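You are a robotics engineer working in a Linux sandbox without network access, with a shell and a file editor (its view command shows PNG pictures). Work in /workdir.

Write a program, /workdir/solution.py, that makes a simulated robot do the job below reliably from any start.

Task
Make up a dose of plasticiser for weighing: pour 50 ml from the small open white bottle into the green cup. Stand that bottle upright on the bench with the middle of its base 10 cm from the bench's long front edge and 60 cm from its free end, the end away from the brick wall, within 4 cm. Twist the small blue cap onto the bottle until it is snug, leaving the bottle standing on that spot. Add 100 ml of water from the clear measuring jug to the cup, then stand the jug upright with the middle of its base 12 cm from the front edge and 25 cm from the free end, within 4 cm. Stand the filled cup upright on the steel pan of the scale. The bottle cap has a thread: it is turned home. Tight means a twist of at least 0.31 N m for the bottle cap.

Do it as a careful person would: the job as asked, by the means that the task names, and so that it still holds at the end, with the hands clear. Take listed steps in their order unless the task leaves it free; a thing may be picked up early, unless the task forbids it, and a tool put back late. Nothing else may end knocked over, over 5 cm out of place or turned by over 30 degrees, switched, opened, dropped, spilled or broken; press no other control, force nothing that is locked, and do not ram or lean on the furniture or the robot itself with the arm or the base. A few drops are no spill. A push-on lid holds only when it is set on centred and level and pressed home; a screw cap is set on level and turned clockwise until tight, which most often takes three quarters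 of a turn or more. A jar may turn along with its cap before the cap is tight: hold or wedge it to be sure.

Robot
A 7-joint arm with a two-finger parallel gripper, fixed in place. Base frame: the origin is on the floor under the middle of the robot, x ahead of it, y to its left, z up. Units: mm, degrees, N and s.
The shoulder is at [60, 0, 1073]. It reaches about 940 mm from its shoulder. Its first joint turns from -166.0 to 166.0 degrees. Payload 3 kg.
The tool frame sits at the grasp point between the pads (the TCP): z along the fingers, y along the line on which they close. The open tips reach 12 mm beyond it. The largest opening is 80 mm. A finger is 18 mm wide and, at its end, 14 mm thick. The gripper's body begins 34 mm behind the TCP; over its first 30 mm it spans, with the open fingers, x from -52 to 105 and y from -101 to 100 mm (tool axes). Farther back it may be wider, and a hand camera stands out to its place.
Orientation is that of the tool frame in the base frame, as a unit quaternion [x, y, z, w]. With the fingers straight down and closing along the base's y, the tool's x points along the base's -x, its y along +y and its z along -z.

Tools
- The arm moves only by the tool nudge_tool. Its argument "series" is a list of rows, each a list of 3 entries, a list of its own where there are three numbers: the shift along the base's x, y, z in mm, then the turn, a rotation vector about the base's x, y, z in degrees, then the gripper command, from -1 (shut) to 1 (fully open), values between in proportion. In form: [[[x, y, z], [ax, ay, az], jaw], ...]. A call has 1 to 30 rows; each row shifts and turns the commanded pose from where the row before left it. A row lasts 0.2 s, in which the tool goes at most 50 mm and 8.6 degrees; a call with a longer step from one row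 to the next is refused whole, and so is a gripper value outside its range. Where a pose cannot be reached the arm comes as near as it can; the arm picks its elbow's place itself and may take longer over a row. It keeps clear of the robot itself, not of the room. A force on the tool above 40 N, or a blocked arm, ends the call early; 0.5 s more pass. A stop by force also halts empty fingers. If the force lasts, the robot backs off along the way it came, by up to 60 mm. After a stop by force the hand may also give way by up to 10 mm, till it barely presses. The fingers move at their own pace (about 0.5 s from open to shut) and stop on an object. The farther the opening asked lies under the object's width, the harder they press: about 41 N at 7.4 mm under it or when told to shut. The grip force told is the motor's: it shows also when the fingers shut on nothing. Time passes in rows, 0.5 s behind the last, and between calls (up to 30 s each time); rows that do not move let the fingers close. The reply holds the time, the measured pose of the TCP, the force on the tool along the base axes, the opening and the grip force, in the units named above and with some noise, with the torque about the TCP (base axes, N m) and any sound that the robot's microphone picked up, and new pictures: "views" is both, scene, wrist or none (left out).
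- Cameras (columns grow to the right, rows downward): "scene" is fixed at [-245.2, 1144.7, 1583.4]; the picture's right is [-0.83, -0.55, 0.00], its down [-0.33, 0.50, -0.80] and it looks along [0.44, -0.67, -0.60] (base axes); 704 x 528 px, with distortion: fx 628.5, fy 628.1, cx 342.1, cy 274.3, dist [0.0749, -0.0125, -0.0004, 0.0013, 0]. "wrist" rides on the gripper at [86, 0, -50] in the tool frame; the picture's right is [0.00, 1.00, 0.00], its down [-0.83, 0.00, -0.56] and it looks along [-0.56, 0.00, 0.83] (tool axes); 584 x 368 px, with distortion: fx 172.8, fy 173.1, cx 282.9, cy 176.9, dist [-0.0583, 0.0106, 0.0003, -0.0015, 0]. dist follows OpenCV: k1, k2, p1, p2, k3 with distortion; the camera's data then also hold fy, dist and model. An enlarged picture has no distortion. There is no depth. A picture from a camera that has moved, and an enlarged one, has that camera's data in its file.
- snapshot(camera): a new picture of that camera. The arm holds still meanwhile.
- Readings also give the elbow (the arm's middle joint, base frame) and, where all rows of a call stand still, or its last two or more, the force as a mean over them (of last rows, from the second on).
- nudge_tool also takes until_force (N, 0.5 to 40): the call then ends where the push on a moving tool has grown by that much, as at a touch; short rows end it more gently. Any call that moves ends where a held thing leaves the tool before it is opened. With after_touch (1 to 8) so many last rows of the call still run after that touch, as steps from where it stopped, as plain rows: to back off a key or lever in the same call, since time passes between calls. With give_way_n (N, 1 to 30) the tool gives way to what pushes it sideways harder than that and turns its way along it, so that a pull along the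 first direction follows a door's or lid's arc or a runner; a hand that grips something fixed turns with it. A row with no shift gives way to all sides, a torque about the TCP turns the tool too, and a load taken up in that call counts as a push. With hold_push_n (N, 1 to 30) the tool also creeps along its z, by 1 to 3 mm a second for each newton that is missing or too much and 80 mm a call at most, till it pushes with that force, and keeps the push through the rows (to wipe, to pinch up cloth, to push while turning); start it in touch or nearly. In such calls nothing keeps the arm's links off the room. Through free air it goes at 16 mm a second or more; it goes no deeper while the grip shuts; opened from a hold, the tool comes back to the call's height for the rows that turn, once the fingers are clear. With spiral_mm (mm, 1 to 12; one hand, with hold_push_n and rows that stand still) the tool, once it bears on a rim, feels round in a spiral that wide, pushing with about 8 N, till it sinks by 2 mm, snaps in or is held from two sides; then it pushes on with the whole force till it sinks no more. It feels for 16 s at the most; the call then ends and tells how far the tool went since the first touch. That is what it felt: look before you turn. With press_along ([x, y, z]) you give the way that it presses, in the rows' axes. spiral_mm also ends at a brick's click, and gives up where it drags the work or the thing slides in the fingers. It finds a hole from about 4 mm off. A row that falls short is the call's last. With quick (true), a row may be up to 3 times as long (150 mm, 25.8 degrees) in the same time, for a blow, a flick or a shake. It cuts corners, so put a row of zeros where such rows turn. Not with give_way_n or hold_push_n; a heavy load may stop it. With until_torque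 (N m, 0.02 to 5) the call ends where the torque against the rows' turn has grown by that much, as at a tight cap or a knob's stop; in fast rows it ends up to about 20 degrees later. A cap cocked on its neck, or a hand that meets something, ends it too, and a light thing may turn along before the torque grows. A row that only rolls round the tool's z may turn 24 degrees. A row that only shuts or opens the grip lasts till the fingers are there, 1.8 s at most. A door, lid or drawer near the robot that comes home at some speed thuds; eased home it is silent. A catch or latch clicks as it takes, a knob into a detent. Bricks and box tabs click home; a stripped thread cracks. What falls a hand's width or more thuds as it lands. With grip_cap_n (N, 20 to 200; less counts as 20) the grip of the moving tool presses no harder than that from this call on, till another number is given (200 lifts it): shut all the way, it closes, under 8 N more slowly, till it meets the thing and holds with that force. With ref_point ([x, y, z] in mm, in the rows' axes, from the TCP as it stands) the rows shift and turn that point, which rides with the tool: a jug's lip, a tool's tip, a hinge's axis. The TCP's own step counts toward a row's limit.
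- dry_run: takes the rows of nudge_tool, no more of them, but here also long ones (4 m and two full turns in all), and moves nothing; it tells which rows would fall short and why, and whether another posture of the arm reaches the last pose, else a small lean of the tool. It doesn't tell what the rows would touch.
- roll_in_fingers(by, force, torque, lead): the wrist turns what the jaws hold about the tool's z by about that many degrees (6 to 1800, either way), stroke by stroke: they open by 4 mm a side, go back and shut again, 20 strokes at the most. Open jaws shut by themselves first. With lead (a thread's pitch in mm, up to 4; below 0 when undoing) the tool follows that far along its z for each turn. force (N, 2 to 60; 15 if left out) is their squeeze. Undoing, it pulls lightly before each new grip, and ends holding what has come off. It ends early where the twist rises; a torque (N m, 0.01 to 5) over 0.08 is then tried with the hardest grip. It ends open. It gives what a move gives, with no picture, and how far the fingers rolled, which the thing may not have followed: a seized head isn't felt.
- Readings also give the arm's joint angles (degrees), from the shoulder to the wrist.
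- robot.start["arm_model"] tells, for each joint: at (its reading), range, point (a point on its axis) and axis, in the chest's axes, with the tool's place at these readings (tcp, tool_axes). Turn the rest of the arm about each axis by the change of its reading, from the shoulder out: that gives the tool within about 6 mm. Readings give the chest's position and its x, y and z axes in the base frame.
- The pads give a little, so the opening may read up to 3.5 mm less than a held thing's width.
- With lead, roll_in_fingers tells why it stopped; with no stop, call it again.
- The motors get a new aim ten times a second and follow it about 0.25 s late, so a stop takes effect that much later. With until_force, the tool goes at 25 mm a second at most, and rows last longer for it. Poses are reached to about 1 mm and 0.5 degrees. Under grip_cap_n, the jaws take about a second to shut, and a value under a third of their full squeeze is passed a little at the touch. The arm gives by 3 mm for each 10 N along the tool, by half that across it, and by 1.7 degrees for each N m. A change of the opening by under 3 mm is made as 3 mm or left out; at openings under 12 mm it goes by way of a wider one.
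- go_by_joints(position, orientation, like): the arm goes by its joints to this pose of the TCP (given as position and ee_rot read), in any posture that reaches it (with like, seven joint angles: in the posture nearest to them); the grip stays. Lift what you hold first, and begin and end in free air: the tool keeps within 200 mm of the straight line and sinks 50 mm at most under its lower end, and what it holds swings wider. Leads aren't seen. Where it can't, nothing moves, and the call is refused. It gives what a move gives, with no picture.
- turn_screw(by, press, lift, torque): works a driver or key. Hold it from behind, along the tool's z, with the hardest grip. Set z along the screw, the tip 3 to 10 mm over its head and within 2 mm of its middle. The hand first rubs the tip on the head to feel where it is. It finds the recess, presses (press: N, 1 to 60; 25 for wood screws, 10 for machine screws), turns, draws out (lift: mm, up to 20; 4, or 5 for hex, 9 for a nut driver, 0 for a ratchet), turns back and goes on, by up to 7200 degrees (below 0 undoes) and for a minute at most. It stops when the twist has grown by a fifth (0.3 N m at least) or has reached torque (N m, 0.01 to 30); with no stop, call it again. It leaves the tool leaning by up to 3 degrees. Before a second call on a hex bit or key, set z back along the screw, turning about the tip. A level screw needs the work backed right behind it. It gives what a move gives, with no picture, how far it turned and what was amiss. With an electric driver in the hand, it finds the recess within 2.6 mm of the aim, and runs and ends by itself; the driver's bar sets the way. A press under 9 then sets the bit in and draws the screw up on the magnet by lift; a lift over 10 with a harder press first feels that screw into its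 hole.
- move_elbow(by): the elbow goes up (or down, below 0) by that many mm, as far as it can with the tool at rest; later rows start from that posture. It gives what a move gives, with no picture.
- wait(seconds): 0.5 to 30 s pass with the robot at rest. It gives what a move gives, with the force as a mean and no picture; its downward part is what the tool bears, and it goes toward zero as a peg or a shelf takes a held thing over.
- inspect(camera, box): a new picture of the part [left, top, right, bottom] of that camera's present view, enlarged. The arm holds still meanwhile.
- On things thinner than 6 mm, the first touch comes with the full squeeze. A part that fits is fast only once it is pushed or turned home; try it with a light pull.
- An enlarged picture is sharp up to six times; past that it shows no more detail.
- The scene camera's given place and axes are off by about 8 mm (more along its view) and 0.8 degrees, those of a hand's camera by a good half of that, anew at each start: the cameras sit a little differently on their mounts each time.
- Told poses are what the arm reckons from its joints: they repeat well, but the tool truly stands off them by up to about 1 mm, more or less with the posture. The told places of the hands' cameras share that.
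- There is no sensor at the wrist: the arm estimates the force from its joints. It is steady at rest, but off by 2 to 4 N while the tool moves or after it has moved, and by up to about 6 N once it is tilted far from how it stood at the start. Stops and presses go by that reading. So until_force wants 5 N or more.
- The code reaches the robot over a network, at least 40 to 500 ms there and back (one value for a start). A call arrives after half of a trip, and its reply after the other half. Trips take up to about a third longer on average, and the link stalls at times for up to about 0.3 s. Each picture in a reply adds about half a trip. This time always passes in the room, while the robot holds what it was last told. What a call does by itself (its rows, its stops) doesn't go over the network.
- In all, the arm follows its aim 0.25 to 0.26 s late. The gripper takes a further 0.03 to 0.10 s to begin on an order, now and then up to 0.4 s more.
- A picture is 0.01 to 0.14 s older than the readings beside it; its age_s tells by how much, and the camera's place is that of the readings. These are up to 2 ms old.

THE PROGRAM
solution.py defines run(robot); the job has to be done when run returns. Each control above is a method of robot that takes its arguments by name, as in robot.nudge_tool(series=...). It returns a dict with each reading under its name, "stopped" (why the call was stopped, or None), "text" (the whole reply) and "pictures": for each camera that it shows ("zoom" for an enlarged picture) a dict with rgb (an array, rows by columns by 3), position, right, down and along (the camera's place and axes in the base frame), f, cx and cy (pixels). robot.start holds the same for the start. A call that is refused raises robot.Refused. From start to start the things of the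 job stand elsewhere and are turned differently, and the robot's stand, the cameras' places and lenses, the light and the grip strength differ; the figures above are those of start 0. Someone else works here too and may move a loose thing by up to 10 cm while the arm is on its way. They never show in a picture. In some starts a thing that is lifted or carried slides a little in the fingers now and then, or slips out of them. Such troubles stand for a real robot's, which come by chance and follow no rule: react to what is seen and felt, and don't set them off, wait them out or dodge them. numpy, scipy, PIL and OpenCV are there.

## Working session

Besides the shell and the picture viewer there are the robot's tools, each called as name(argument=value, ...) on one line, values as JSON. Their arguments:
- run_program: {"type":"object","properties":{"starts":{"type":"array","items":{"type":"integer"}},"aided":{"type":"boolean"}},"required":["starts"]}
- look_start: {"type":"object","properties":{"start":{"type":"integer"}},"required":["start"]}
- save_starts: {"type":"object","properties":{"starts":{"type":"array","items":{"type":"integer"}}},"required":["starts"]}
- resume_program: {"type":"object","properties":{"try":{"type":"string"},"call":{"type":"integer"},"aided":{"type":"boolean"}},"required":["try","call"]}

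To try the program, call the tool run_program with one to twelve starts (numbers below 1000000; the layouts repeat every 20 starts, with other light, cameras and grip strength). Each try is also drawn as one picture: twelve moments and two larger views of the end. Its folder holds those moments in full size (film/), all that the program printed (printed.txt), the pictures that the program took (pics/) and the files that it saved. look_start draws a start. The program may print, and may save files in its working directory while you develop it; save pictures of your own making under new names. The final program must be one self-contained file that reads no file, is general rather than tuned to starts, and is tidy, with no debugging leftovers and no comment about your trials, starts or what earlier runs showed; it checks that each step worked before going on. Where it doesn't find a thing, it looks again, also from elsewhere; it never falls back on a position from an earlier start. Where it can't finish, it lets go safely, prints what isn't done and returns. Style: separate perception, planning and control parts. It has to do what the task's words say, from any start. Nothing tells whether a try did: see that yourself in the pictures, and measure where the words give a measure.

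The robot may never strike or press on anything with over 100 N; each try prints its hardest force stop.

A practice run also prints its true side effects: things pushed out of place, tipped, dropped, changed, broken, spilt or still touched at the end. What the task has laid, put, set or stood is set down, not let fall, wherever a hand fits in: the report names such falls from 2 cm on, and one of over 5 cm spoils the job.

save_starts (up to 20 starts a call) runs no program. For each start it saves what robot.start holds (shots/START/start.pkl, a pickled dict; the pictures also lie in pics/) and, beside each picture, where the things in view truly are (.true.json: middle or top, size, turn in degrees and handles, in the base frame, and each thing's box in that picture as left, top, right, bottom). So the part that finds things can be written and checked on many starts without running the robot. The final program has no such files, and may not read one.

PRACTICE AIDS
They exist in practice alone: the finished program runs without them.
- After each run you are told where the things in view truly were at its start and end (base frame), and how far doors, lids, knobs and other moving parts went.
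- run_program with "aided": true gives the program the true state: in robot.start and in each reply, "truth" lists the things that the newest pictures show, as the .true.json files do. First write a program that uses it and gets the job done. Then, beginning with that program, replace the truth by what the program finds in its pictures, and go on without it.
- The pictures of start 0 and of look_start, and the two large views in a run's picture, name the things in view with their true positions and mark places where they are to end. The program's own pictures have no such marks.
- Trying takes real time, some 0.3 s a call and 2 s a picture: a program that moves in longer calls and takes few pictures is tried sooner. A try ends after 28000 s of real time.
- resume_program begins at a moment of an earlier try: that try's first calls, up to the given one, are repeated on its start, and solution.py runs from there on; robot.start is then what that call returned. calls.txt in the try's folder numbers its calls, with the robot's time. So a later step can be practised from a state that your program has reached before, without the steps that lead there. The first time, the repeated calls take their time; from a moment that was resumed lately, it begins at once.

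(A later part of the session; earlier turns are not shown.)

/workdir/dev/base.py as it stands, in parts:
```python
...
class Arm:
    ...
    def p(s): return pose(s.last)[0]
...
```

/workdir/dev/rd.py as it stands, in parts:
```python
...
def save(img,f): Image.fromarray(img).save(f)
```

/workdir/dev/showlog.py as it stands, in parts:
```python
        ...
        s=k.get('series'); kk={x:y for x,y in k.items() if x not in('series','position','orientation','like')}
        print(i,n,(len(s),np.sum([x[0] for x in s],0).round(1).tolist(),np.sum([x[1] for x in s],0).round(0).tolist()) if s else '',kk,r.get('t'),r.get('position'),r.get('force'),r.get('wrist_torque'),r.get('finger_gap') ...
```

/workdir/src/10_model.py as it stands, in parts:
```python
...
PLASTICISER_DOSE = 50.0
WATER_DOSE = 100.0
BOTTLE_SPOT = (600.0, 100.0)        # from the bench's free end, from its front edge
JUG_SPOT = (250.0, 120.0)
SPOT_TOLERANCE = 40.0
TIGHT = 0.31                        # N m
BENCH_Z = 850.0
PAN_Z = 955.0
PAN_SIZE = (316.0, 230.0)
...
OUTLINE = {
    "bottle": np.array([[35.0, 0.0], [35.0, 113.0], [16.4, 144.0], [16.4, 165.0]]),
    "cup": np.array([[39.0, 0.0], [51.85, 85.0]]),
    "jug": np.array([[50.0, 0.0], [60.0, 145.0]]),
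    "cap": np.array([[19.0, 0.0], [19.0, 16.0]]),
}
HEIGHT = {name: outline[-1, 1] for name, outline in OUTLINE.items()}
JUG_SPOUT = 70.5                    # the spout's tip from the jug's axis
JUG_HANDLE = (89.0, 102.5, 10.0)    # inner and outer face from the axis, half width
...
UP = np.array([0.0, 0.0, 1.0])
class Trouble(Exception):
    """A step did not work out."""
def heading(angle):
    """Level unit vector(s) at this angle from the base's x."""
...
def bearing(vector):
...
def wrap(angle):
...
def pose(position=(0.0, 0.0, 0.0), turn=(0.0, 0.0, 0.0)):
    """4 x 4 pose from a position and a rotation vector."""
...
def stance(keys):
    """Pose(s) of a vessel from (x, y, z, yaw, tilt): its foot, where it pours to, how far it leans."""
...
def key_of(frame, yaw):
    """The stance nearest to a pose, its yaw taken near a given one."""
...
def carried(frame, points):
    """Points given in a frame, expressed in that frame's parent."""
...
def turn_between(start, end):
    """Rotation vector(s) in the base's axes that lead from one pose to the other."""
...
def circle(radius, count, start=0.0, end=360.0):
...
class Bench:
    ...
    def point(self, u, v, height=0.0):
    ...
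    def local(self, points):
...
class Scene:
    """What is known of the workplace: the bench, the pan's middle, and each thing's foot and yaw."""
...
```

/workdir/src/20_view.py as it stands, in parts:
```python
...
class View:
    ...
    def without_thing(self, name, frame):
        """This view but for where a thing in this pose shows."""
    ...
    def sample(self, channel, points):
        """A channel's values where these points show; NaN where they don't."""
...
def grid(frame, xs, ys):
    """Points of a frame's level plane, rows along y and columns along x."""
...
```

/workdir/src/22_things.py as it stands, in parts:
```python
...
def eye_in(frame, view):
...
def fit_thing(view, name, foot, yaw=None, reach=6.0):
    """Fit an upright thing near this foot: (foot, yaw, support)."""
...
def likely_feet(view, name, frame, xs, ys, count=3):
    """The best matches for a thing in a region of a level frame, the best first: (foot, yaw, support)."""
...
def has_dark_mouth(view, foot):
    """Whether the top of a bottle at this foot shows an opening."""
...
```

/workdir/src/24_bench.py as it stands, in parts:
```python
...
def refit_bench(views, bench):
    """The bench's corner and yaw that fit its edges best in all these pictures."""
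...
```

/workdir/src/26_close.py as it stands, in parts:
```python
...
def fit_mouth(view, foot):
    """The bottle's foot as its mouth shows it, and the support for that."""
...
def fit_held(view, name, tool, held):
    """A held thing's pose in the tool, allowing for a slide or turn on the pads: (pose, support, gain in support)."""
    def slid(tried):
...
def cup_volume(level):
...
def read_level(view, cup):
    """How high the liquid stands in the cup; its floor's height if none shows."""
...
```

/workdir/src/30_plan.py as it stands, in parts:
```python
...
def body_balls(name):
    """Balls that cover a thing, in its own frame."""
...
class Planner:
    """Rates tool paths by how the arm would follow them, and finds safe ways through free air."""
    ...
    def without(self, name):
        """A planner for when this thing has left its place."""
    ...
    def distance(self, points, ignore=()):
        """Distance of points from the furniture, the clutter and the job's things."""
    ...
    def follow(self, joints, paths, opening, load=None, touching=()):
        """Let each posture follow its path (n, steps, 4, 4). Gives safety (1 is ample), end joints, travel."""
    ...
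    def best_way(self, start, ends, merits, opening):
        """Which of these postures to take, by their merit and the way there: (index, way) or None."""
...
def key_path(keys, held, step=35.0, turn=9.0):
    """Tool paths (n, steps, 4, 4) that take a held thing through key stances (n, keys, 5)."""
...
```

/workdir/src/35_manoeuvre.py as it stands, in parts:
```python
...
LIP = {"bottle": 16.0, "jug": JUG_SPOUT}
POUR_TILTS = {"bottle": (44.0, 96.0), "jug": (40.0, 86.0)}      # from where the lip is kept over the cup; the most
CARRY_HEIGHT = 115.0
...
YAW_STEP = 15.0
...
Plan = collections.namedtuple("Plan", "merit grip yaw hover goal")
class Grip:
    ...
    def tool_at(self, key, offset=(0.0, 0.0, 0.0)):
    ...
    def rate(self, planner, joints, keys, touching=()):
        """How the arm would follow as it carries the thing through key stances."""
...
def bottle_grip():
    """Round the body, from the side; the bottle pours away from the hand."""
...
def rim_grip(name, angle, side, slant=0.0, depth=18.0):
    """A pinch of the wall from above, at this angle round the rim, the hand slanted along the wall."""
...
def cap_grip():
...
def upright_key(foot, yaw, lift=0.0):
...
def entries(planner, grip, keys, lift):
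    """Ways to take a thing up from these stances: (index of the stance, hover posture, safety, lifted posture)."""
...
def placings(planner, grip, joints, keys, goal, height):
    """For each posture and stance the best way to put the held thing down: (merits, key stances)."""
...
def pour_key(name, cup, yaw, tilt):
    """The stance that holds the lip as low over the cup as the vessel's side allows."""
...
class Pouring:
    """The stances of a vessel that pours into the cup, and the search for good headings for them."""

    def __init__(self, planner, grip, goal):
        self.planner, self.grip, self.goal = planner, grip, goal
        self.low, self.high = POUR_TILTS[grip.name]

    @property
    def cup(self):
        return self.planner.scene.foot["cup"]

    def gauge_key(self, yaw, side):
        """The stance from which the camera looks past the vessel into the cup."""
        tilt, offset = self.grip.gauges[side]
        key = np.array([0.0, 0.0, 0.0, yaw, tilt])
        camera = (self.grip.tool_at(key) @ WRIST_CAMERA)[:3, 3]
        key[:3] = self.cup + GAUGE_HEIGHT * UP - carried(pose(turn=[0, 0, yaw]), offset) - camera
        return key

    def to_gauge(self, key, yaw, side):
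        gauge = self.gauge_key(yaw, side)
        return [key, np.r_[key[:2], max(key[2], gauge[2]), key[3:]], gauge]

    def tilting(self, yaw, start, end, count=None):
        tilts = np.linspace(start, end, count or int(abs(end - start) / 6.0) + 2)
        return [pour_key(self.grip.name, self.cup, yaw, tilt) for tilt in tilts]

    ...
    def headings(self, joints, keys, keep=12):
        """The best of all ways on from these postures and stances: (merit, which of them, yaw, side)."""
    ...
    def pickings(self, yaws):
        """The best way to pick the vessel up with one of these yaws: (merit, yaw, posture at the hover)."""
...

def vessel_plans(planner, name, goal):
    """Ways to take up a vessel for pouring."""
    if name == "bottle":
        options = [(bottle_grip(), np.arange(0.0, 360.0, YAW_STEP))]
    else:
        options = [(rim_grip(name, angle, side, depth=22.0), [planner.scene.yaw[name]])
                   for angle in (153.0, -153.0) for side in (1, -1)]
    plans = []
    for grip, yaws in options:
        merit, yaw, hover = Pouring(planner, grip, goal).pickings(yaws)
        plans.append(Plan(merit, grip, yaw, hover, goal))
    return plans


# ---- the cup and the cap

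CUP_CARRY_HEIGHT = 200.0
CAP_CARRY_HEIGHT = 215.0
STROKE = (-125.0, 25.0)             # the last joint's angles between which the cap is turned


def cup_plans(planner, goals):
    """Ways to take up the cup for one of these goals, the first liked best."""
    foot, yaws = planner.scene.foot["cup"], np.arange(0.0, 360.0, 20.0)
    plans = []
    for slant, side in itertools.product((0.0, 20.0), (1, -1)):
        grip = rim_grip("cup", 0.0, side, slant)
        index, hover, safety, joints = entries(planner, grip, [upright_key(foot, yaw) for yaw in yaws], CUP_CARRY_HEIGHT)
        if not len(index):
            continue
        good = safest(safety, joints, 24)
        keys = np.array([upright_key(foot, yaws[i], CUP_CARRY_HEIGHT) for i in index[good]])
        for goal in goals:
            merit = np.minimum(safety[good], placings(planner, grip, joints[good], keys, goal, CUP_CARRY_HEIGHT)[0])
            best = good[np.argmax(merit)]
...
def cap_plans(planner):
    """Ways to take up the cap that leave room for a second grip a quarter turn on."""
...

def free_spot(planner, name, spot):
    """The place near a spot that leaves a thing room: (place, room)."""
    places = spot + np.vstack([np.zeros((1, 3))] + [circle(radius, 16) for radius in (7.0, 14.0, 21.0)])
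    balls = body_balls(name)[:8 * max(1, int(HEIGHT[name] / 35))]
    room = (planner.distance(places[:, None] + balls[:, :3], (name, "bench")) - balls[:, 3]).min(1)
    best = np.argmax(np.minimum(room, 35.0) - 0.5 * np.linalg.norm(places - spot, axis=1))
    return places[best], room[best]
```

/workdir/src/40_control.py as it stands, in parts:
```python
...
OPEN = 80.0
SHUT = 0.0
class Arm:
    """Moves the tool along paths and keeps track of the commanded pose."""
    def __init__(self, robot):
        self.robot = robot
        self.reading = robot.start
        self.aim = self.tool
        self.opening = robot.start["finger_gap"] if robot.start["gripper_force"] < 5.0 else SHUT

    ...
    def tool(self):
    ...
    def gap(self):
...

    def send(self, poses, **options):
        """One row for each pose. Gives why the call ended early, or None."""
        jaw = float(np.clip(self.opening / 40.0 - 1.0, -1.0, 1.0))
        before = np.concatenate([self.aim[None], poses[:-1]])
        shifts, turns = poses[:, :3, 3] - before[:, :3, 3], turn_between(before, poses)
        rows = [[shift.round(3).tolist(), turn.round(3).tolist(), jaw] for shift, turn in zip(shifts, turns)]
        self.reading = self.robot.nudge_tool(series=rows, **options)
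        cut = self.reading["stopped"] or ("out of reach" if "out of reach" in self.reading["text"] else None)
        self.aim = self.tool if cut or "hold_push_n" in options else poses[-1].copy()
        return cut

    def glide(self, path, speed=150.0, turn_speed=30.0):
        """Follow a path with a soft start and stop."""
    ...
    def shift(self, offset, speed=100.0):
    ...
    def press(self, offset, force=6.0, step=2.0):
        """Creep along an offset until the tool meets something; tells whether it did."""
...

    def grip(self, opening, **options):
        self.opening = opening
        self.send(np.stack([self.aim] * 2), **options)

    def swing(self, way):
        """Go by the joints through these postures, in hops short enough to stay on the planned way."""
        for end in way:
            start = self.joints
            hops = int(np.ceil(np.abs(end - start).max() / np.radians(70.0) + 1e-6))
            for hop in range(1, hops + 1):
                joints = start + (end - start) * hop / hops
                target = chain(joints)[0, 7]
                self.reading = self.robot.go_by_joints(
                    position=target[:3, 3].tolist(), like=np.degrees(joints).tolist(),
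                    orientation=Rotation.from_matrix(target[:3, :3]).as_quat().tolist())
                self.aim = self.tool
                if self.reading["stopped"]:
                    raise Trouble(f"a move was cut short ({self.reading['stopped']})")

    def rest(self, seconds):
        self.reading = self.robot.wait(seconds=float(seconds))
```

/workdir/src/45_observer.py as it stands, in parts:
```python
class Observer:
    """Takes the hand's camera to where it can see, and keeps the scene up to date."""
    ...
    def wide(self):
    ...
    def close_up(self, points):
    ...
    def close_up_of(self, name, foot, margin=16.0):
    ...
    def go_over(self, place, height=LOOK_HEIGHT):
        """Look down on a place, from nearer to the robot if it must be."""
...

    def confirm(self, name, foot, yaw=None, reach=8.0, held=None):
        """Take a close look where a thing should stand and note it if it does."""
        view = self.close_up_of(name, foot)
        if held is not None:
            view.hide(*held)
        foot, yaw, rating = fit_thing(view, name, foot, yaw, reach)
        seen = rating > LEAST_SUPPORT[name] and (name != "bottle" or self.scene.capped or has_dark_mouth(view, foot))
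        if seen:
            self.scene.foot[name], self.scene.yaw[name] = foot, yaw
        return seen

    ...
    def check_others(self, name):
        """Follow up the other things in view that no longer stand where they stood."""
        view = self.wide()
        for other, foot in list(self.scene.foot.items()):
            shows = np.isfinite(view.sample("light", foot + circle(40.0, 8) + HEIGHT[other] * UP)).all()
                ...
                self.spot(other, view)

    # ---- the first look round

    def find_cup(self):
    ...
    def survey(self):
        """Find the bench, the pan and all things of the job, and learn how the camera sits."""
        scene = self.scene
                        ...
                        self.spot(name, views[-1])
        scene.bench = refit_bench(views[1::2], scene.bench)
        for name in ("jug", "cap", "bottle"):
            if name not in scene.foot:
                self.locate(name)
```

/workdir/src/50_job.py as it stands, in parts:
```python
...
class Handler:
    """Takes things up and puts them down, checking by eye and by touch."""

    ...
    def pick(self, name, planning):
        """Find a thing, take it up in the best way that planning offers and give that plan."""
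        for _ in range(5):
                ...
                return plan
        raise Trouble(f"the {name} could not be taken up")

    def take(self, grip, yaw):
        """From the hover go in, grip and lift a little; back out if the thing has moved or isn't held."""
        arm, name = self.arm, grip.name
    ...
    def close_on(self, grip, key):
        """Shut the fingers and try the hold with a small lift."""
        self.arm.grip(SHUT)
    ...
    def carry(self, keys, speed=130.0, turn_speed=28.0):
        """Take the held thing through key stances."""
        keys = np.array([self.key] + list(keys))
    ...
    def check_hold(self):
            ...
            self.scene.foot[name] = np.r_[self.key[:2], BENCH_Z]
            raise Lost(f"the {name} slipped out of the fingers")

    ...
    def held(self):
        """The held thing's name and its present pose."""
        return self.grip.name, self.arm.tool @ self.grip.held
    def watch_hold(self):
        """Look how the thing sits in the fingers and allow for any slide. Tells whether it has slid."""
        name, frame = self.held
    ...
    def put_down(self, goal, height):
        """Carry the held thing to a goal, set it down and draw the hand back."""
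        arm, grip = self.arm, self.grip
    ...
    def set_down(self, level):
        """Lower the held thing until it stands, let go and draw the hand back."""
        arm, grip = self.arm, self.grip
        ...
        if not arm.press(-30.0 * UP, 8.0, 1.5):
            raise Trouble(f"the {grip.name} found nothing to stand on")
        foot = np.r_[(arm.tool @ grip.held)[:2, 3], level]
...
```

```bash
cd /workdir; python3 - <<'E'
def sub(f,a,b):
    s=open(f).read(); assert s.count(a)==1,(f,a,s.count(a)); open(f,'w').write(s.replace(a,b))
def cut(f,a,b,new):
    s=open(f).read(); i=s.index(a); j=s.index(b,i) if b else len(s); open(f,'w').write(s[:i]+new+s[j:])
f='src/10_model.py'
sub(f,'''JUG_SPOUT = 70.5 ''','''INNER = {"bottle": np.array([[33.5, 3.0], [33.5, 113.0], [14.0, 144.0], [14.0, 165.0]]),
         "jug": np.array([[47.5, 4.0], [57.5, 145.0]])}
CAP_HOME = 152.0                    # the height of the cap's lower edge when it is screwed down
THREAD_LEAD = 6.0
JUG_SPOUT = 70.5 ''')
sub(f,'''BOTTLE_SPOT = (600.0, 100.0)        # from the bench's free end, from its front edge
JUG_SPOT = (250.0, 120.0)
''','''SPOTS = {"bottle": (600.0, 100.0), "jug": (250.0, 120.0)}       # from the bench's free end, from its front edge
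''')
f='src/35_manoeuvre.py'
cut(f,'def vessel_plans','# ---- the cup and the cap','''def vessel_plans(planner, name, goal):
    """Ways to take up a vessel for pouring. The jug is pinched beside its handle, where it hangs steadiest."""
    if name == "bottle":
        grip = bottle_grip()
        merit, yaw, hover = Pouring(planner, grip, goal).pickings(np.arange(0.0, 360.0, YAW_STEP))
        return [Plan(merit, grip, yaw, hover, goal)]
    plans = []
    for liking, angle, slants in ((1.0, 153.0, (0.0,)), (0.9, 153.0, (15.0, -15.0)), (0.6, 125.0, (0.0, 15.0, -15.0))):
        for way_round, side, slant in itertools.product((1, -1), (1, -1), slants):
            grip = rim_grip(name, way_round * angle, side, slant, 16.0 if slant else 22.0)
            merit, yaw, hover = Pouring(planner, grip, goal).pickings([planner.scene.yaw[name]])
            plans.append(Plan(liking * merit, grip, yaw, hover, goal))
        if max(plan.merit for plan in plans) > 0.55 * liking:
            break
    return plans


def capacity(name):
    """How much a vessel keeps at each tilt: (tilts, volumes)."""
    inner = INNER[name]
    x, z = np.meshgrid(np.arange(-60.0, 60.0, 0.25), np.arange(inner[0, 1], HEIGHT[name], 0.25))
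    cells = 2.0 * np.sqrt(np.maximum(np.interp(z, inner[:, 1], inner[:, 0]) ** 2 - x * x, 0.0)) * 0.25 ** 2 / 1000.0
    tilts = np.arange(POUR_TILTS[name][0], POUR_TILTS[name][1] + 0.1, 2.0)
    return tilts, np.array([cells[(z - HEIGHT[name]) * np.cos(tilt) < (x - LIP[name] + 2.5) * np.sin(tilt)].sum()
                            for tilt in np.radians(tilts)])


def next_tilt(name, tilt, amount):
    """The tilt that pours this amount at the most from a vessel that has run dry at a given tilt."""
    tilts, volumes = capacity(name)
    return float(np.interp(amount - np.interp(tilt, tilts, volumes), -volumes, tilts))


''')
sub(f,'"jug": (40.0, 86.0)','"jug": (40.0, 80.0)')
sub(f,'CAP_CARRY_HEIGHT = 215.0','CAP_CARRY_HEIGHT = 210.0')
sub(f,'STROKE = (-125.0, 25.0) ','STROKE = (-150.0, 65.0) ')
cut(f,'def free_spot',None,'''def plans_over_cap(planner, foot):
    """Ways to grip the cap where it sits on the bottle, at the start of a stroke."""
    yaws, grip = np.arange(0.0, 360.0, YAW_STEP), cap_grip()
    index, hover, safety, joints = entries(planner.without("bottle"), grip, [upright_key(foot, yaw) for yaw in yaws], 1.0)
    merit = safety - np.abs(np.degrees(joints[:, 6]) - STROKE[0]) / 500.0
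    return [Plan(merit[i], grip, yaws[index[i]], hover[i], None) for i in np.argsort(-merit)[:4]]


def room_at(planner, name, places):
    """How much room a thing would have at each of these places."""
    balls = body_balls(name)[:8 * max(1, int(HEIGHT[name] / 35))]
    return (planner.distance(places[:, None] + balls[:, :3], (name, "bench")) - balls[:, 3]).min(1)


def free_spot(planner, name, spot, reach=21.0):
    """The place on the bench near a spot that leaves a thing room: (place, room)."""
    places = spot + np.vstack([np.zeros((1, 3))] + [circle(reach * share, 16) for share in (0.33, 0.67, 1.0)])
    room = np.minimum(room_at(planner, name, places), planner.scene.bench.local(places)[:, 1] - OUTLINE[name][0, 0] + 15.0)
    best = np.argmax(np.minimum(room, 35.0) - 10.0 * np.linalg.norm(places - spot, axis=1) / reach)
    return places[best], room[best]


def clear_place(planner):
    """A place for the cup between the two spots that is out of the way of both."""
    scene = planner.scene
    places = grid(scene.bench.frame, np.arange(330.0, 560.0, 10.0), np.arange(80.0, 200.0, 10.0)).reshape(-1, 3)
    room = room_at(planner, "cup", places)
    for name, spot in SPOTS.items():
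        apart = np.linalg.norm(places - scene.bench.point(*spot), axis=1)
        room = np.minimum(room, apart - OUTLINE[name][:, 0].max() - OUTLINE["cup"][-1, 0])
    return places[np.argmax(room)]
''')
f='src/40_control.py'
sub(f,'''    def send(self, poses, **options):''','''    @property
    def push(self):
        """How hard the tool presses down."""
        return self.reading["force"][2]

    def call(self, control, **arguments):
        try:
            self.reading = getattr(self.robot, control)(**arguments)
        except self.robot.Refused as refusal:
            raise Trouble(f"a move was refused ({refusal})") from refusal

    def send(self, poses, **options):''')
sub(f,'self.reading = self.robot.nudge_tool(series=rows, **options)','self.call("nudge_tool", series=rows, **options)')
sub(f,'if cut or "hold_push_n" in options else','if cut else')
sub(f,'''    def grip(self, opening, **options):
        self.opening = opening
        self.send(np.stack([self.aim] * 2), **options)
''','''    def bear_down(self, force):
        """Lower or raise the aim until the tool presses down with this force; tells whether it does."""
        for _ in range(8):
            step = np.clip((force - self.push) * 0.45, -12.0, 10.0)
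            if abs(force - self.push) < max(0.8, 3.0 - 0.1 * force):
                return True
            self.send(np.stack([pose(-step * UP) @ self.aim] * 2))
        return False

    def twist(self, angle, drop=0.0, step=8.0):
        """Turn the tool clockwise about the vertical while it sinks. Gives why that ended early, or None."""
        count = int(np.ceil(abs(angle) / step))
        centre = self.aim[:3, 3]
        return self.send(np.array([pose(centre - share * drop * UP, -share * angle * UP) @ pose(-centre) @ self.aim
                                   for share in np.arange(1, count + 1) / count]))

    def grip(self, opening):
        self.opening = opening
        self.send(np.stack([self.aim] * 2))
''')
sub(f,'''                self.reading = self.robot.go_by_joints(
                    position=target[:3, 3].tolist(), like=np.degrees(joints).tolist(),
                    orientation=Rotation.from_matrix(target[:3, :3]).as_quat().tolist())
''','''                self.call("go_by_joints", position=target[:3, 3].tolist(), like=np.degrees(joints).tolist(),
                          orientation=Rotation.from_matrix(target[:3, :3]).as_quat().tolist())
''')
sub(f,'self.reading = self.robot.wait(seconds=float(seconds))','self.call("wait", seconds=float(seconds))')

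f='src/45_observer.py'
cut(f,'    def confirm(','    # ---- the first look round','''    def face(self, name):
        """What a thing is told by, and how high over its foot that is: a capped bottle by its cap."""
        return ("cap", CAP_HOME * UP) if name == "bottle" and self.scene.capped else (name, 0.0 * UP)

    def confirm(self, name, foot, yaw=None, reach=8.0, held=None, strictness=1.0):
        """Take a close look where a thing should stand and note it if it does. Gives that picture, or None."""
        shape, rise = self.face(name)
        view = self.close_up_of(shape, foot + rise)
        if held is not None:
            view = view.without_thing(*held)
        foot, yaw, rating = fit_thing(view, shape, foot + rise, yaw, reach)
        if rating < strictness * LEAST_SUPPORT[shape] or (shape == "bottle" and not has_dark_mouth(view, foot)):
            return None
        self.scene.foot[name], self.scene.yaw[name] = foot - rise, yaw
        return view

    def spot(self, name, view=None, held=None):
        """Seek a thing from where the arm is; tells whether it was seen."""
        scene = self.scene
        if name in scene.foot and self.confirm(name, scene.foot[name], held=held):
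            return True
        view = view or self.wide()
        if held is not None:
            view = view.without_thing(*held)
        shape, rise = self.face(name)
        level = scene.foot[name][2] if name in scene.foot else BENCH_Z
        frame = pose(rise + (level - BENCH_Z) * UP) @ (scene.bench.frame if scene.bench else pose(BENCH_Z * UP))
        x, y, _ = eye_in(frame, view)
        ys = np.arange(10.0, 340.0, 2.0) if scene.bench and level < PAN_Z else np.arange(y - 350.0, y + 350.0, 2.0)
        found = likely_feet(view, shape, frame, np.arange(x - 350.0, x + 350.0, 2.0), ys)
        return any(self.confirm(name, foot - rise, reach=12.0, held=held)
                   for foot, _, rating in found if rating > 0.6 * LEAST_SUPPORT[shape])

    def locate(self, name):
        """Find a thing from above: where it was last seen, else anywhere along the bench."""
        scene = self.scene
        places = [scene.bench.point(u, 140.0) for u in self.ALONG_THE_BENCH]
        if name in scene.foot:
            places = [scene.foot[name]] + sorted(places, key=lambda place: np.linalg.norm(place - scene.foot[name]))
        for place in places:
            if self.go_over(place) and self.spot(name):
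                if np.linalg.norm(scene.foot[name] - place) < 60.0 or not self.go_over(scene.foot[name]) or self.spot(name):
                    return scene.foot[name]
        raise Trouble(f"the {name} is not to be seen")

    def check_others(self, name=None, held=None):
        """Follow up the other things in view that no longer stand where they stood."""
        view = self.wide() if held is None else self.wide().without_thing(*held)
        for other, foot in list(self.scene.foot.items()):
            shape, rise = self.face(other)
            shows = np.isfinite(view.sample("light", foot + rise + circle(40.0, 8) + HEIGHT[shape] * UP)).all()
            if other != name and shows:
                if fit_thing(view, shape, foot + rise, self.scene.yaw.get(other))[2] < 0.8 * LEAST_SUPPORT[shape]:
                    self.spot(other, view, held)

''')
sub(f,'''        scene.bench = refit_bench(views[1::2], scene.bench)
''','''        scene.bench = refit_bench(views[1::2], scene.bench)
        self.spot("cup", views[-1])
''')
E
cat > src/50_hands.py <<'E'


class Lost(Trouble):
    """The thing is no longer held as it was taken."""


class Handler:
    """Takes things up and puts them down, checking by eye and by touch."""

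    SLIDE = {"bottle": (3.0, 1.5), "jug": (4.0, 2.5), "cap": (1.0, 2.0)}     # the least shift and turn that count

    def __init__(self, arm, observer, planner):
        self.arm, self.observer, self.planner, self.scene = arm, observer, planner, planner.scene
        self.grip = None        # how the hand holds something, if it does
        self.key = None         # that thing's stance
        self.origin = None      # where it stood
        self.looks = None       # its pose in the tool as the camera last saw it

    @property
    def held(self):
        """The held thing's name and its present pose."""
        return self.grip.name, self.arm.tool @ self.grip.held

    def go_to_hover(self, plans):
        """Open the fingers and go to the start of the best of these plans. Gives that plan, or None."""
        plans = [plan for plan in plans if plan.hover is not None]
        choice = plans and self.planner.best_way(self.arm.joints, np.array([plan.hover for plan in plans]),
                                                 np.array([plan.merit for plan in plans]), self.arm.gap)
        if not choice:
            return None
        self.arm.grip(plans[choice[0]].grip.opening)
        self.arm.swing(choice[1])
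        return plans[choice[0]]

    def pick(self, name, planning):
        """Find a thing, take it up in the best way that planning offers and give that plan."""
        for _ in range(4):
            self.observer.locate(name)
            self.observer.check_others(name)
            plan = self.go_to_hover(planning())
            if plan is not None and self.take(plan.grip, plan.yaw):
                return plan
        raise Trouble(f"the {name} could not be taken up")

    def take(self, grip, yaw):
        """From the hover go in, grip and lift a little; back out if the thing has moved or isn't held."""
        arm, scene, name = self.arm, self.scene, grip.name
        planned, passed = scene.foot[name], []
        for offset in grip.way_in:
            passed.append(grip.tool_at(upright_key(scene.foot[name], yaw), offset))
            arm.glide(passed[-1], 120.0)
            seen = self.observer.confirm(name, scene.foot[name], yaw, strictness=0.75)
            turned = name == "jug" and abs(wrap(scene.yaw[name] - yaw)) > 8.0
            if not seen or turned or np.linalg.norm(scene.foot[name] - planned) > 9.0:
                break
        else:
            key = upright_key(scene.foot[name], yaw)
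            arm.glide(grip.tool_at(key, grip.way_in[-1]))
            if not arm.press(grip.tool_at(key)[:3, 3] - arm.aim[:3, 3], 9.0, 4.0):
                if self.close_on(grip, self.centred(grip, key) if name == "cap" else key):
                    return True
            arm.grip(grip.opening)
        arm.glide(np.array(passed[::-1]), 120.0)
        return False

    def centred(self, grip, key):
        """Pinch a thing where it lies and come back a quarter turn on, so that it is on the tool's axis."""
        turned = key + [0.0, 0.0, 0.0, 90.0, 0.0]
        self.arm.grip(SHUT)
        self.arm.grip(grip.opening)
        self.arm.glide(np.array([grip.tool_at(each, 25.0 * UP) for each in (key, turned)]), 80.0, 40.0)
        self.arm.glide(grip.tool_at(turned), 30.0)
        return turned

    def close_on(self, grip, key):
        """Shut the fingers and try the hold with a small lift."""
        self.arm.grip(SHUT)
        if not grip.gap[0] <= self.arm.gap <= grip.gap[1]:
            return False
        self.grip, self.key, self.origin, self.looks = copy.copy(grip), key, key[:3], None
        del self.scene.foot[grip.name]
        self.watch_hold()
        self.lift(12.0, 30.0)
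        return True

    def lift(self, height, speed=50.0):
        self.carry([np.r_[self.key[:2], max(self.key[2], self.origin[2] + height), self.key[3:]]], speed)

    def carry(self, keys, speed=120.0, turn_speed=28.0):
        """Take the held thing through key stances."""
        keys = np.array([self.key] + list(keys))
        try:
            self.arm.glide(key_path(keys[None], self.grip.held, 20.0, 4.0)[0], speed, turn_speed)
            self.key = keys[-1]
        except Trouble:
            self.key = key_of(self.held[1], self.key[3])
            raise
        finally:
            self.check_hold()

    def check_hold(self):
        if self.arm.gap < self.grip.gap[0] or "left the tool" in (self.arm.reading["stopped"] or ""):
            name, self.grip = self.grip.name, None
            self.scene.foot[name] = np.r_[self.key[:2], BENCH_Z]
            raise Lost(f"the {name} slipped out of the fingers")

    def watch_hold(self):
        """Look how the thing sits in the fingers and allow for any slide. Tells whether it has slid."""
        name, frame = self.held
        if name not in self.SLIDE:
            return False
        view = self.observer.close_up_of(name, frame[:3, 3], 10.0) if name == "cap" else self.observer.wide()
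        before = self.grip.held if self.looks is None else self.looks
        looks, rating, gain = fit_held(view, name, self.arm.tool, before)
        if self.looks is None:
            self.looks = looks
            return False
        slide = looks @ np.linalg.inv(before)
        moved = np.array([np.linalg.norm(slide[:3, 3]), np.linalg.norm(turn_between(before, looks))])
        if rating < 0.3 or gain < 0.08 or (moved < self.SLIDE[name]).all():
            return False
        self.grip.held, self.looks = slide @ self.grip.held, looks
        return True

    def put_down(self, goal):
        """Carry the held thing to a goal, set it down and draw the hand back."""
        name = self.grip.name
        height = {"cup": CUP_CARRY_HEIGHT, "cap": CAP_CARRY_HEIGHT}.get(name, CARRY_HEIGHT)
        if abs(self.key[4]) < 5.0:
            self.lift(height - (self.origin[2] - BENCH_Z))
        merits, paths = placings(self.planner, self.grip, self.arm.joints[None], self.key[None], goal, height)
        if merits[0] < 0.0:
            raise Trouble(f"there is no free way for the {name}")
        self.carry(paths[0, 1:4])
        self.watch_hold()
        self.carry(paths[0, 4:], 80.0)
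        self.set_down(goal[2])

    def set_down(self, level):
        """Lower the held thing until it stands, let go and draw the hand back."""
        arm, grip = self.arm, self.grip
        self.watch_hold()
        self.carry([np.r_[self.key[:2], level + 25.0, self.key[3], 0.0]], 50.0)
        for _ in range(3):
            touched = arm.press(-45.0 * UP, 8.0, 1.5)
            self.check_hold()
            if touched and self.held[1][2, 3] < level + 4.0:
                break
        if not touched:
            raise Trouble(f"the {grip.name} found nothing to stand on")
        self.scene.foot[grip.name], self.scene.yaw[grip.name] = np.r_[self.held[1][:2, 3], level], self.key[3]
        self.grip = None
        arm.grip(grip.opening)
        turned = stance(upright_key(np.zeros(3), self.key[3]))
        arm.glide(np.array([pose(carried(turned, offset)) @ arm.aim for offset in grip.way_in[::-1]]), 100.0)

    def let_go(self):
        """After a mishap: stand whatever is still in the fingers on the bench and take the hand clear."""
        arm = self.arm
        try:
            if self.grip is not None:
                self.observer.check_others(held=self.held)
                self.put_down(free_spot(self.planner, self.grip.name, np.r_[self.origin[:2], BENCH_Z], 60.0)[0])
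                return
        except Trouble:
            if self.grip is not None:
                self.carry([np.r_[self.key[:4], 0.0]])
                self.scene.foot[self.grip.name], self.grip = np.r_[self.key[:2], BENCH_Z], None
        arm.aim = arm.tool
        if arm.opening == SHUT and arm.gap > 0.6 and arm.reading["gripper_force"] > 5.0:
            for _ in range(5):
                if arm.press(-75.0 * UP, 8.0, 2.5):
                    break
        if arm.opening == SHUT:
            arm.grip(OPEN if arm.gap > 8.0 or arm.tool[2, 2] > -0.7 else 30.0)
        self.draw_back()

    def draw_back(self):
        """Leave along the fingers and rise, unless there is more room straight up."""
        arm = self.arm
        back, rise = -70.0 * arm.tool[:3, 2], max(BENCH_Z + 260.0 - arm.tool[2, 3], 10.0) * UP
        ways = np.array([[pose(offset) @ arm.aim for offset in np.r_[np.linspace(0.0 * first, first, 4), np.linspace(first, last, 6)]]
                         for first, last in ((back, back * [1.0, 1.0, 0.0] + np.maximum(rise, back * UP)), (0.3 * rise, rise))])
        near = tuple(name for name, foot in self.scene.foot.items() if np.linalg.norm((foot - arm.tool[:3, 3])[:2]) < 70.0)
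        safety = self.planner.follow(np.array([arm.joints] * 2), ways, arm.gap, touching=near + ("bench",))[0]
        arm.glide(ways[int(safety[0] < min(safety[1], 0.2))], 80.0)


class Doser:
    """Pours a dose into the cup in dips, each a little steeper than the last, and reads the level between them."""

    FIRST_TILT = {"bottle": 60.0, "jug": 42.0}      # up to which even a well filled vessel keeps everything
    SHARE = 0.85                                    # of what is missing that one dip is to pour
    CLOSE_ENOUGH = 2.5
    DRAIN_TIME = 7.0

    def __init__(self, handler, name, amount):
        self.handler, self.name, self.amount = handler, name, amount
        self.arm, self.observer, self.scene = handler.arm, handler.observer, handler.scene
        self.tilt = self.FIRST_TILT[name]           # the steepest at which the vessel has run dry
        self.before = None                          # what the cup held at first
        self.poured = 0.0

    @property
    def done(self):
        return self.poured > self.amount - self.CLOSE_ENOUGH

    def pour(self, goal):
        """With the vessel in the hand, pour until the dose is in the cup."""
        handler = self.handler
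        pouring, course = Pouring(handler.planner, handler.grip, goal), None
        handler.lift(CARRY_HEIGHT)
        for _ in range(40):
            if course is None:
                course = self.go_to_gauge(pouring)
            if handler.watch_hold():
                leans = key_of(handler.held[1], handler.key[3])[4] - handler.key[4]
                self.tilt += min(leans, 0.0) - 1.5 * (self.poured > 0.0)
                handler.carry([pouring.gauge_key(*course)], 50.0, 10.0)
            if not self.gauge():
                course = None
            elif self.done:
                return
            elif self.tilt > pouring.high - 1.0:
                raise Trouble(f"the {self.name} has run empty after {self.poured:.0f} ml")
            else:
                self.dip(pouring, *course)
        raise Trouble(f"only {self.poured:.0f} ml have come out of the {self.name}")

    def go_to_gauge(self, pouring):
        """Choose the heading to pour in and go where the camera looks into the cup: (yaw, side)."""
        merit, _, yaw, side = pouring.headings(self.arm.joints[None], self.handler.key[None])
        if merit < 0.0:
            raise Trouble(f"there is no room to pour from the {self.name}")
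        self.handler.carry(pouring.to_gauge(self.handler.key, yaw, side)[1:])
        return yaw, side

    def gauge(self):
        """Read how much has been poured. If the cup has been moved, find it again instead and say no."""
        handler, cup = self.handler, self.scene.foot["cup"]
        view = self.observer.confirm("cup", cup, reach=12.0, held=handler.held)
        if view is None:
            if not self.observer.spot("cup", held=handler.held):
                aside = handler.key + np.r_[90.0 * heading(bearing(handler.key[:3] - cup)) + 40.0 * UP, 0.0, 0.0]
                if handler.grip.rate(handler.planner, self.arm.joints, [[handler.key, aside]])[0][0] > 0.0:
                    handler.carry([aside])
                if not self.observer.spot("cup", held=handler.held):
                    raise Trouble("the cup is no longer in view")
            return False
        volume = cup_volume(read_level(view, self.scene.foot["cup"]))
        self.before = volume if self.before is None else self.before
        self.poured = volume - self.before
        return True

    def dip(self, pouring, yaw, side):
        """Tilt the vessel over the cup, let it run dry at that tilt and come back."""
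        handler = self.handler
        tilt = next_tilt(self.name, self.tilt, self.SHARE * (self.amount - self.poured))
        way = pouring.dip(yaw, side, max(self.tilt - 5.0, pouring.low))
        handler.carry(way[1:])
        handler.carry(pouring.tilting(yaw, handler.key[4], tilt - 0.8), turn_speed=4.0)
        lag = handler.key[4] - key_of(handler.held[1], yaw)[4]
        handler.carry([pour_key(self.name, pouring.cup, yaw, tilt + lag)], turn_speed=2.0)
        self.arm.rest(self.DRAIN_TIME)
        self.tilt = max(self.tilt, key_of(handler.held[1], yaw)[4])
        handler.carry(pouring.tilting(yaw, handler.key[4], way[-1][4]) + way[::-1])


class Capper:
    """Sets the cap on the bottle, runs it down its thread and tightens it."""

    RUNNING_PUSH = 12.0
    FIRM_PUSH = 37.5        # the bench's friction under this push is what holds the bottle against the twist
    PECKS = np.vstack([np.zeros((1, 3)), circle(1.2, 6), circle(2.2, 12)])

    def __init__(self, handler):
        self.handler = handler
        self.arm, self.observer, self.planner, self.scene = handler.arm, handler.observer, handler.planner, handler.scene
        self.grip = cap_grip()
        self.seated = None      # the height of the cap's lower edge as it first sat on the neck
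        self.height = None      # and as it sits now
        self.twist = 0.0

    @property
    def roll(self):
        return np.degrees(self.arm.joints[6])

    def set_on(self):
        """Fetch the cap and seat it level on the neck."""
        handler = self.handler
        handler.pick("cap", lambda: cap_plans(self.planner))
        handler.lift(CAP_CARRY_HEIGHT, 80.0)
        over = upright_key(self.scene.foot["bottle"], handler.key[3], CAP_CARRY_HEIGHT)
        if handler.grip.rate(self.planner, self.arm.joints, [[handler.key, over]])[0][0] < 0.0:
            raise Trouble("there is no free way for the cap")
        handler.carry([over])
        self.seat(self.sight_mouth())
        del self.scene.yaw["cap"]
        self.scene.capped = True
        handler.grip = None

    def sight_mouth(self):
        """The middle of the mouth, seen from two sides so that the camera's own errors cancel."""
        handler, feet = self.handler, []
        for turn in (self.roll - STROKE[0] - 180.0, 180.0):
            handler.carry([handler.key + [0.0, 0.0, 0.0, turn, 0.0]], turn_speed=40.0)
            foot = self.scene.foot["bottle"]
            view = self.observer.close_up(foot + circle(MOUTH_RADIUS + 12.0, 12) + HEIGHT["bottle"] * UP)
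            foot, rating = fit_mouth(view, foot)
            if rating < 0.5:
                raise Trouble("the bottle's mouth is not where it stood")
            feet.append(foot)
        self.scene.foot["bottle"] = np.mean(feet, 0)
        return self.scene.foot["bottle"] + HEIGHT["bottle"] * UP

    def seat(self, mouth):
        """Lower the cap over the neck; where it meets the rim, lift it and try again close by."""
        handler, yaw = self.handler, self.handler.key[3]
        handler.watch_hold()
        for offset in self.PECKS:
            handler.carry([upright_key(mouth + offset, yaw, 4.0)], 40.0)
            handler.carry([upright_key(mouth + offset, yaw, -4.5)], 10.0)
            if self.arm.tool[2, 3] - self.arm.aim[2, 3] < 1.4:
                self.arm.bear_down(self.RUNNING_PUSH)
                self.seated = self.height = handler.held[1][2, 3]
                if self.seated < mouth[2] - 6.0:
                    return
                self.arm.bear_down(0.0)
            handler.carry([upright_key(mouth + offset, yaw, 4.0)], 30.0)
        handler.lift(CAP_CARRY_HEIGHT)
        raise Trouble("the cap does not go over the neck")

    def take_hold(self):
        """Come back to a cap that already sits on the bottle."""
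        foot = np.r_[self.observer.locate("bottle")[:2], self.height]
        if self.handler.go_to_hover(plans_over_cap(self.planner, foot)) is None:
            raise Trouble("there is no free way to the cap")
        self.regrip()

    def release(self):
        self.arm.shift((self.arm.tool[2, 3] - self.arm.aim[2, 3]) * UP, 30.0)
        self.arm.grip(self.grip.opening)

    def regrip(self):
        """Let go, turn back to the start of a stroke and grip the cap anew, level and at its nominal height."""
        arm = self.arm
        self.release()
        foot = np.r_[self.scene.foot["bottle"][:2], self.height]
        yaw = bearing(arm.aim[:3, 0])
        keys = [upright_key(foot, yaw + turn, lift) for turn, lift in ((0.0, 5.0), (self.roll - STROKE[0], 5.0))]
        arm.glide(key_path([keys[:1] + keys], self.grip.held)[0], 60.0, 40.0)
        if arm.press(-5.0 * UP, 9.0):
            raise Trouble("the fingers met the bottle")
        arm.grip(SHUT)
        if not self.grip.gap[0] <= arm.gap <= self.grip.gap[1]:
            raise Trouble("the fingers missed the cap")

    def run_down(self):
        """Turn the cap under a light push until it sinks no more."""
        arm, angle = self.arm, 70.0
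        for _ in range(14):
            if self.roll + angle > STROKE[1] + 10.0:
                self.regrip()
            arm.bear_down(self.RUNNING_PUSH)
            before, full = arm.tool[2, 3], THREAD_LEAD * angle / 360.0
            cut = arm.twist(angle, full)
            sunk = before - arm.tool[2, 3]
            self.height -= sunk
            if not cut and sunk < 0.45 * full and self.height < self.seated - 3.0:
                return
        raise Trouble("the cap does not run down its thread")

    def tighten(self):
        """Press the bottle onto the bench and turn until it has been dragged round for a while."""
        arm, twists = self.arm, []
        self.regrip()
        lowest = arm.tool[2, 3] - 6.0
        for _ in range(40):
            if arm.tool[2, 3] < lowest or self.roll > STROKE[1]:
                self.regrip()
            if arm.bear_down(self.FIRM_PUSH) and not arm.twist(5.0, step=2.5):
                twists.append(arm.reading["wrist_torque"][2])
            self.twist = np.mean(twists[-10:] or 0.0)
            if len(twists) >= 16 and self.twist > TIGHT:
                return
        raise Trouble(f"the cap's twist came to only {self.twist:.2f} N m")

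    def close(self):
        """Do what is left to do of the capping, and take the hand clear."""
        if self.scene.capped:
            self.take_hold()
        else:
            self.set_on()
            self.regrip()
        try:
            self.run_down()
            self.tighten()
        finally:
            self.release()
            self.arm.shift(90.0 * UP)
E
cat > src/60_job.py <<'E'


# ======================================================================================
# The job
# ======================================================================================

class Job:
    """The steps of the task. Each can be begun again after a mishap and goes on from where it was."""

    TRIES = 5
    LEAST_ROOM = 14.0

    def __init__(self, robot):
        self.arm, self.scene = Arm(robot), Scene()
        self.planner = Planner(self.scene)
        self.observer = Observer(self.arm, self.planner)
        self.handler = Handler(self.arm, self.observer, self.planner)
        self.capper = Capper(self.handler)
        self.dosers = {"bottle": Doser(self.handler, "bottle", PLASTICISER_DOSE), "jug": Doser(self.handler, "jug", WATER_DOSE)}

    def steps(self):
        return [("find the bench and the things", self.observer.survey),
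                ("pour the plasticiser", lambda: self.dose("bottle")),
                ("stand the bottle on its spot", lambda: self.stand("bottle")),
                ("cap the bottle", self.cap),
                ("add the water", lambda: self.dose("jug")),
                ("stand the jug on its spot", lambda: self.stand("jug")),
                ("stand the cup on the scale", self.weigh),
                ("check that all is in place", self.check)]

    def attempt(self, step):
        """Do a step, and after a mishap free the hand and begin it again. Gives what the step reports."""
        for left in range(self.TRIES - 1, -1, -1):
            try:
                return step()
            except Trouble as trouble:
                print(f"Mishap: {trouble}.")
                self.free_hand()
                if not left:
                    raise

    def free_hand(self):
        try:
            self.handler.let_go()
        except Trouble as trouble:
            print(f"Mishap while letting go: {trouble}.")

    def goal_of(self, name):
        """Where a vessel is to stand; the cup is moved away first if it is in the way."""
        spot = self.scene.bench.point(*SPOTS[name])
        if free_spot(self.planner, name, spot)[1] < self.LEAST_ROOM and self.scene.foot["cup"][2] < PAN_Z:
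            if self.handler.grip is not None:
                self.handler.let_go()
            plan = self.handler.pick("cup", lambda: cup_plans(self.planner, [clear_place(self.planner)]))
            self.handler.put_down(plan.goal)
        goal, room = free_spot(self.planner, name, spot)
        if room < 5.0:
            raise Trouble(f"the {name}'s spot is not free")
        return goal

    def take_vessel(self, name):
        """Have a vessel in the hand; gives where it is to stand."""
        goal = self.goal_of(name)
        if self.handler.grip is None:
            self.handler.pick(name, lambda: vessel_plans(self.planner, name, goal))
        return goal

    def dose(self, name):
        doser = self.dosers[name]
        try:
            doser.pour(self.take_vessel(name))
        except Trouble:
            doser.tilt -= 2.0 * (doser.poured > 0.0)
            raise
        return f"{doser.poured:.0f} ml"

    def miss(self, name):
        """Look how far a vessel stands from its spot."""
        return np.linalg.norm(self.observer.locate(name) - self.scene.bench.point(*SPOTS[name]))

    def stand(self, name):
        for _ in range(3):
            if self.handler.grip is None and (miss := self.miss(name)) < SPOT_TOLERANCE - 10.0:
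                return f"{miss:.0f} mm off"
            self.handler.put_down(self.take_vessel(name))
        raise Trouble(f"the {name} does not stay on its spot")

    def cap(self):
        if self.capper.begun:
            self.stand("bottle")
        self.capper.begun = True
        self.capper.close()
        return f"{self.capper.twist:.2f} N m, " + self.stand("bottle")

    def weigh(self):
        scene = self.scene
        goals = [scene.pan - nearer * heading(scene.bench.yaw + 90.0) for nearer in (0.0, 20.0, 40.0, 55.0)]
        for _ in range(3):
            if scene.foot["cup"][2] == PAN_Z:
                offset = np.abs(scene.bench.local(self.observer.locate("cup")) - scene.bench.local(scene.pan))[:2]
                if (offset + OUTLINE["cup"][0, 0] < np.array(PAN_SIZE) / 2.0).all():
                    return f"{np.linalg.norm(offset):.0f} mm from the pan's middle"
            self.handler.put_down(self.handler.pick("cup", lambda: cup_plans(self.planner, goals)).goal)
        raise Trouble("the cup does not stay on the pan")

    def check(self):
        return ", ".join(f"{name} {self.stand(name)}" for name in SPOTS)


def run(robot):
    job = Job(robot)
    steps = job.steps()
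    for index, (title, step) in enumerate(steps):
        try:
            report = job.attempt(step)
        except Trouble:
            print("Not done: " + "; ".join(title for title, _ in steps[index:]) + ".")
            return
        print(f"Done: {title}" + (f" ({report})." if report else "."))
E
rm src/50_job.py; python3 - <<'E'
f='/workdir/src/50_hands.py'; s=open(f).read()
s=s.replace("        self.twist = 0.0\n\n    @property\n    def roll","        self.twist = 0.0\n        self.begun = False\n\n    @property\n    def roll").replace('        del self.scene.yaw["cap"]\n','')
open(f,'w').write(s)
E
cat > dev/build.py <<'E'
import glob,sys
src=''.join(open(f).read() for f in sorted(glob.glob('/workdir/src/*.py')))
for tail in sys.argv[1:]: src+='\n\n'+open(f'/workdir/dev/{tail}.py').read()
open('/workdir/solution.py','w').write(src); compile(src,'solution.py','exec'); print(len(src.split('\n')),'lines')
E
cat > dev/tail_log.py <<'E'
import pickle, traceback
np.set_printoptions(precision=2,suppress=True,linewidth=200)
class Log:
    def __init__(s,robot):
        s._r=robot; s.start=robot.start; s.Refused=robot.Refused; s.log=[('start',{},s._strip(robot.start))]; s.notes=[]
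    def _strip(s,r):
        d={k:v for k,v in r.items() if k!='pictures'}
        d['cams']={c:{k:v for k,v in p.items() if k!='rgb'} for c,p in r.get('pictures',{}).items()}
        return d
    def __getattr__(s,n):
        f=getattr(s._r,n)
        def g(**k):
            r=f(**k); s.log.append((n,k,s._strip(r)))
            if r.get('heard'): note('HEARD',r['heard'])
            if r.get('stopped') and 'until_force' not in k: note('STOP',r['stopped'][:90],r.get('force'))
            return r
        return g
_S={}
def note(*a): _S['f'].write(f"{len(_S['r'].log)-1} "+' '.join(str(x) for x in a)+'\n'); _S['f'].flush()
def _wrap(owner,name,after):
    f=owner[name] if isinstance(owner,dict) else getattr(owner,name)
    def g(*a,**k):
        r=f(*a,**k); after(r,*a,**k); return r
    if isinstance(owner,dict): owner[name]=g
    else: setattr(owner,name,g)
_G=globals()
_wrap(_G,'fit_held',lambda r,v,n,t,h: note('held',n,(r[0]@np.linalg.inv(h))[:3,3].round(1),turn_between(h,r[0]).round(1)[1],round(r[1],2),round(r[2],2)))
_wrap(_G,'fit_thing',lambda r,v,n,f,yaw=None,reach=6.: note(' fit',n,(r[0]-f)[:2].round(1),round(r[1],1),round(r[2],2)) if v.lens[0,0]>180 and _S['j'].scene.pan is not None else None)
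_wrap(_G,'fit_mouth',lambda r,v,f: note('mouth',r[0][:2],(r[0]-f)[:2],round(r[1],2)))
_wrap(_G,'read_level',lambda r,v,c: note('level',round(r,2),round(cup_volume(r),1)))
_wrap(Handler,'watch_hold',lambda r,h: note('SLID') if r else None)
_wrap(Handler,'go_to_hover',lambda r,h,p: note('plan',r and (r.grip.name,round(r.merit,2),np.linalg.inv(r.grip.held)[:3,3].round(),r.yaw)))
_wrap(Handler,'close_on',lambda r,h,g,k: (note('close',g.name,r,h.arm.gap,h.arm.reading['gripper_force']),_S.setdefault('held',[]).append((len(_S['r'].log),g.name,g.held))))
_wrap(Doser,'dip',lambda r,d,*a: note('dip',d.name,round(d.tilt,2)))
_wrap(Arm,'twist',lambda r,a,*x,**k: note('twist',x,a.reading['position'],a.reading['force'],a.reading['wrist_torque'],a.reading['joint angles'][6],a.gap))
_wrap(Capper,'seat',lambda r,c,m: note('seated',c.seated,c.handler.key[:2]-m[:2]))
_wrap(Job,'attempt',lambda r,j,s: note('STEP',r,'t',j.arm.reading['t']))
_wrap(Job,'__init__',lambda r,j,robot: _S.update(j=j))
_run=run
def run(robot):
    robot=Log(robot); _S.update(r=robot,f=open('notes.txt','w'))
    try: _G.get('dev_run',_run)(robot)
    except Exception: print(traceback.format_exc()[-900:])
    finally:
        pickle.dump(robot.log,open('log.pkl','wb')); j=_S['j']; np.save('mount.npy',j.observer.mount.error)
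        pickle.dump(dict(held=_S.get('held'),foot=j.scene.foot,yaw=j.scene.yaw,pan=j.scene.pan,bench=j.scene.bench and (j.scene.bench.frame,j.scene.bench.yaw)),open('state.pkl','wb'))
E
cat > dev/tail_cap.py <<'E'
def dev_run(robot):
    job=Job(robot); job.observer.survey()
    h=job.handler
    print(job.attempt(lambda: job.stand('bottle')))
    job.TRIES=2
    print(job.attempt(job.cap))
E
python3 dev/build.py tail_log tail_cap; python3 -c "
import solution as s
for n in ('bottle','jug'): print(s.capacity(n)[1].round()); print(s.next_tilt(n,60,42.5),s.next_tilt(n,42,85))"
```

```text
2140 lines
[451. 450. 448. 446. 443. 439. 435. 430. 424. 417. 409. 399. 388. 374. 357. 336. 310. 282. 253. 223. 194. 164. 135. 109.  82.  58.  37.]
68.96406905779854 70.98887168649807
[686. 650. 613. 573. 531. 487. 440. 393. 347. 303. 261. 221. 184. 149. 118.  89.  64.  42.  24.  10.   2.]
62.149914837166286 46.393349899533526
```

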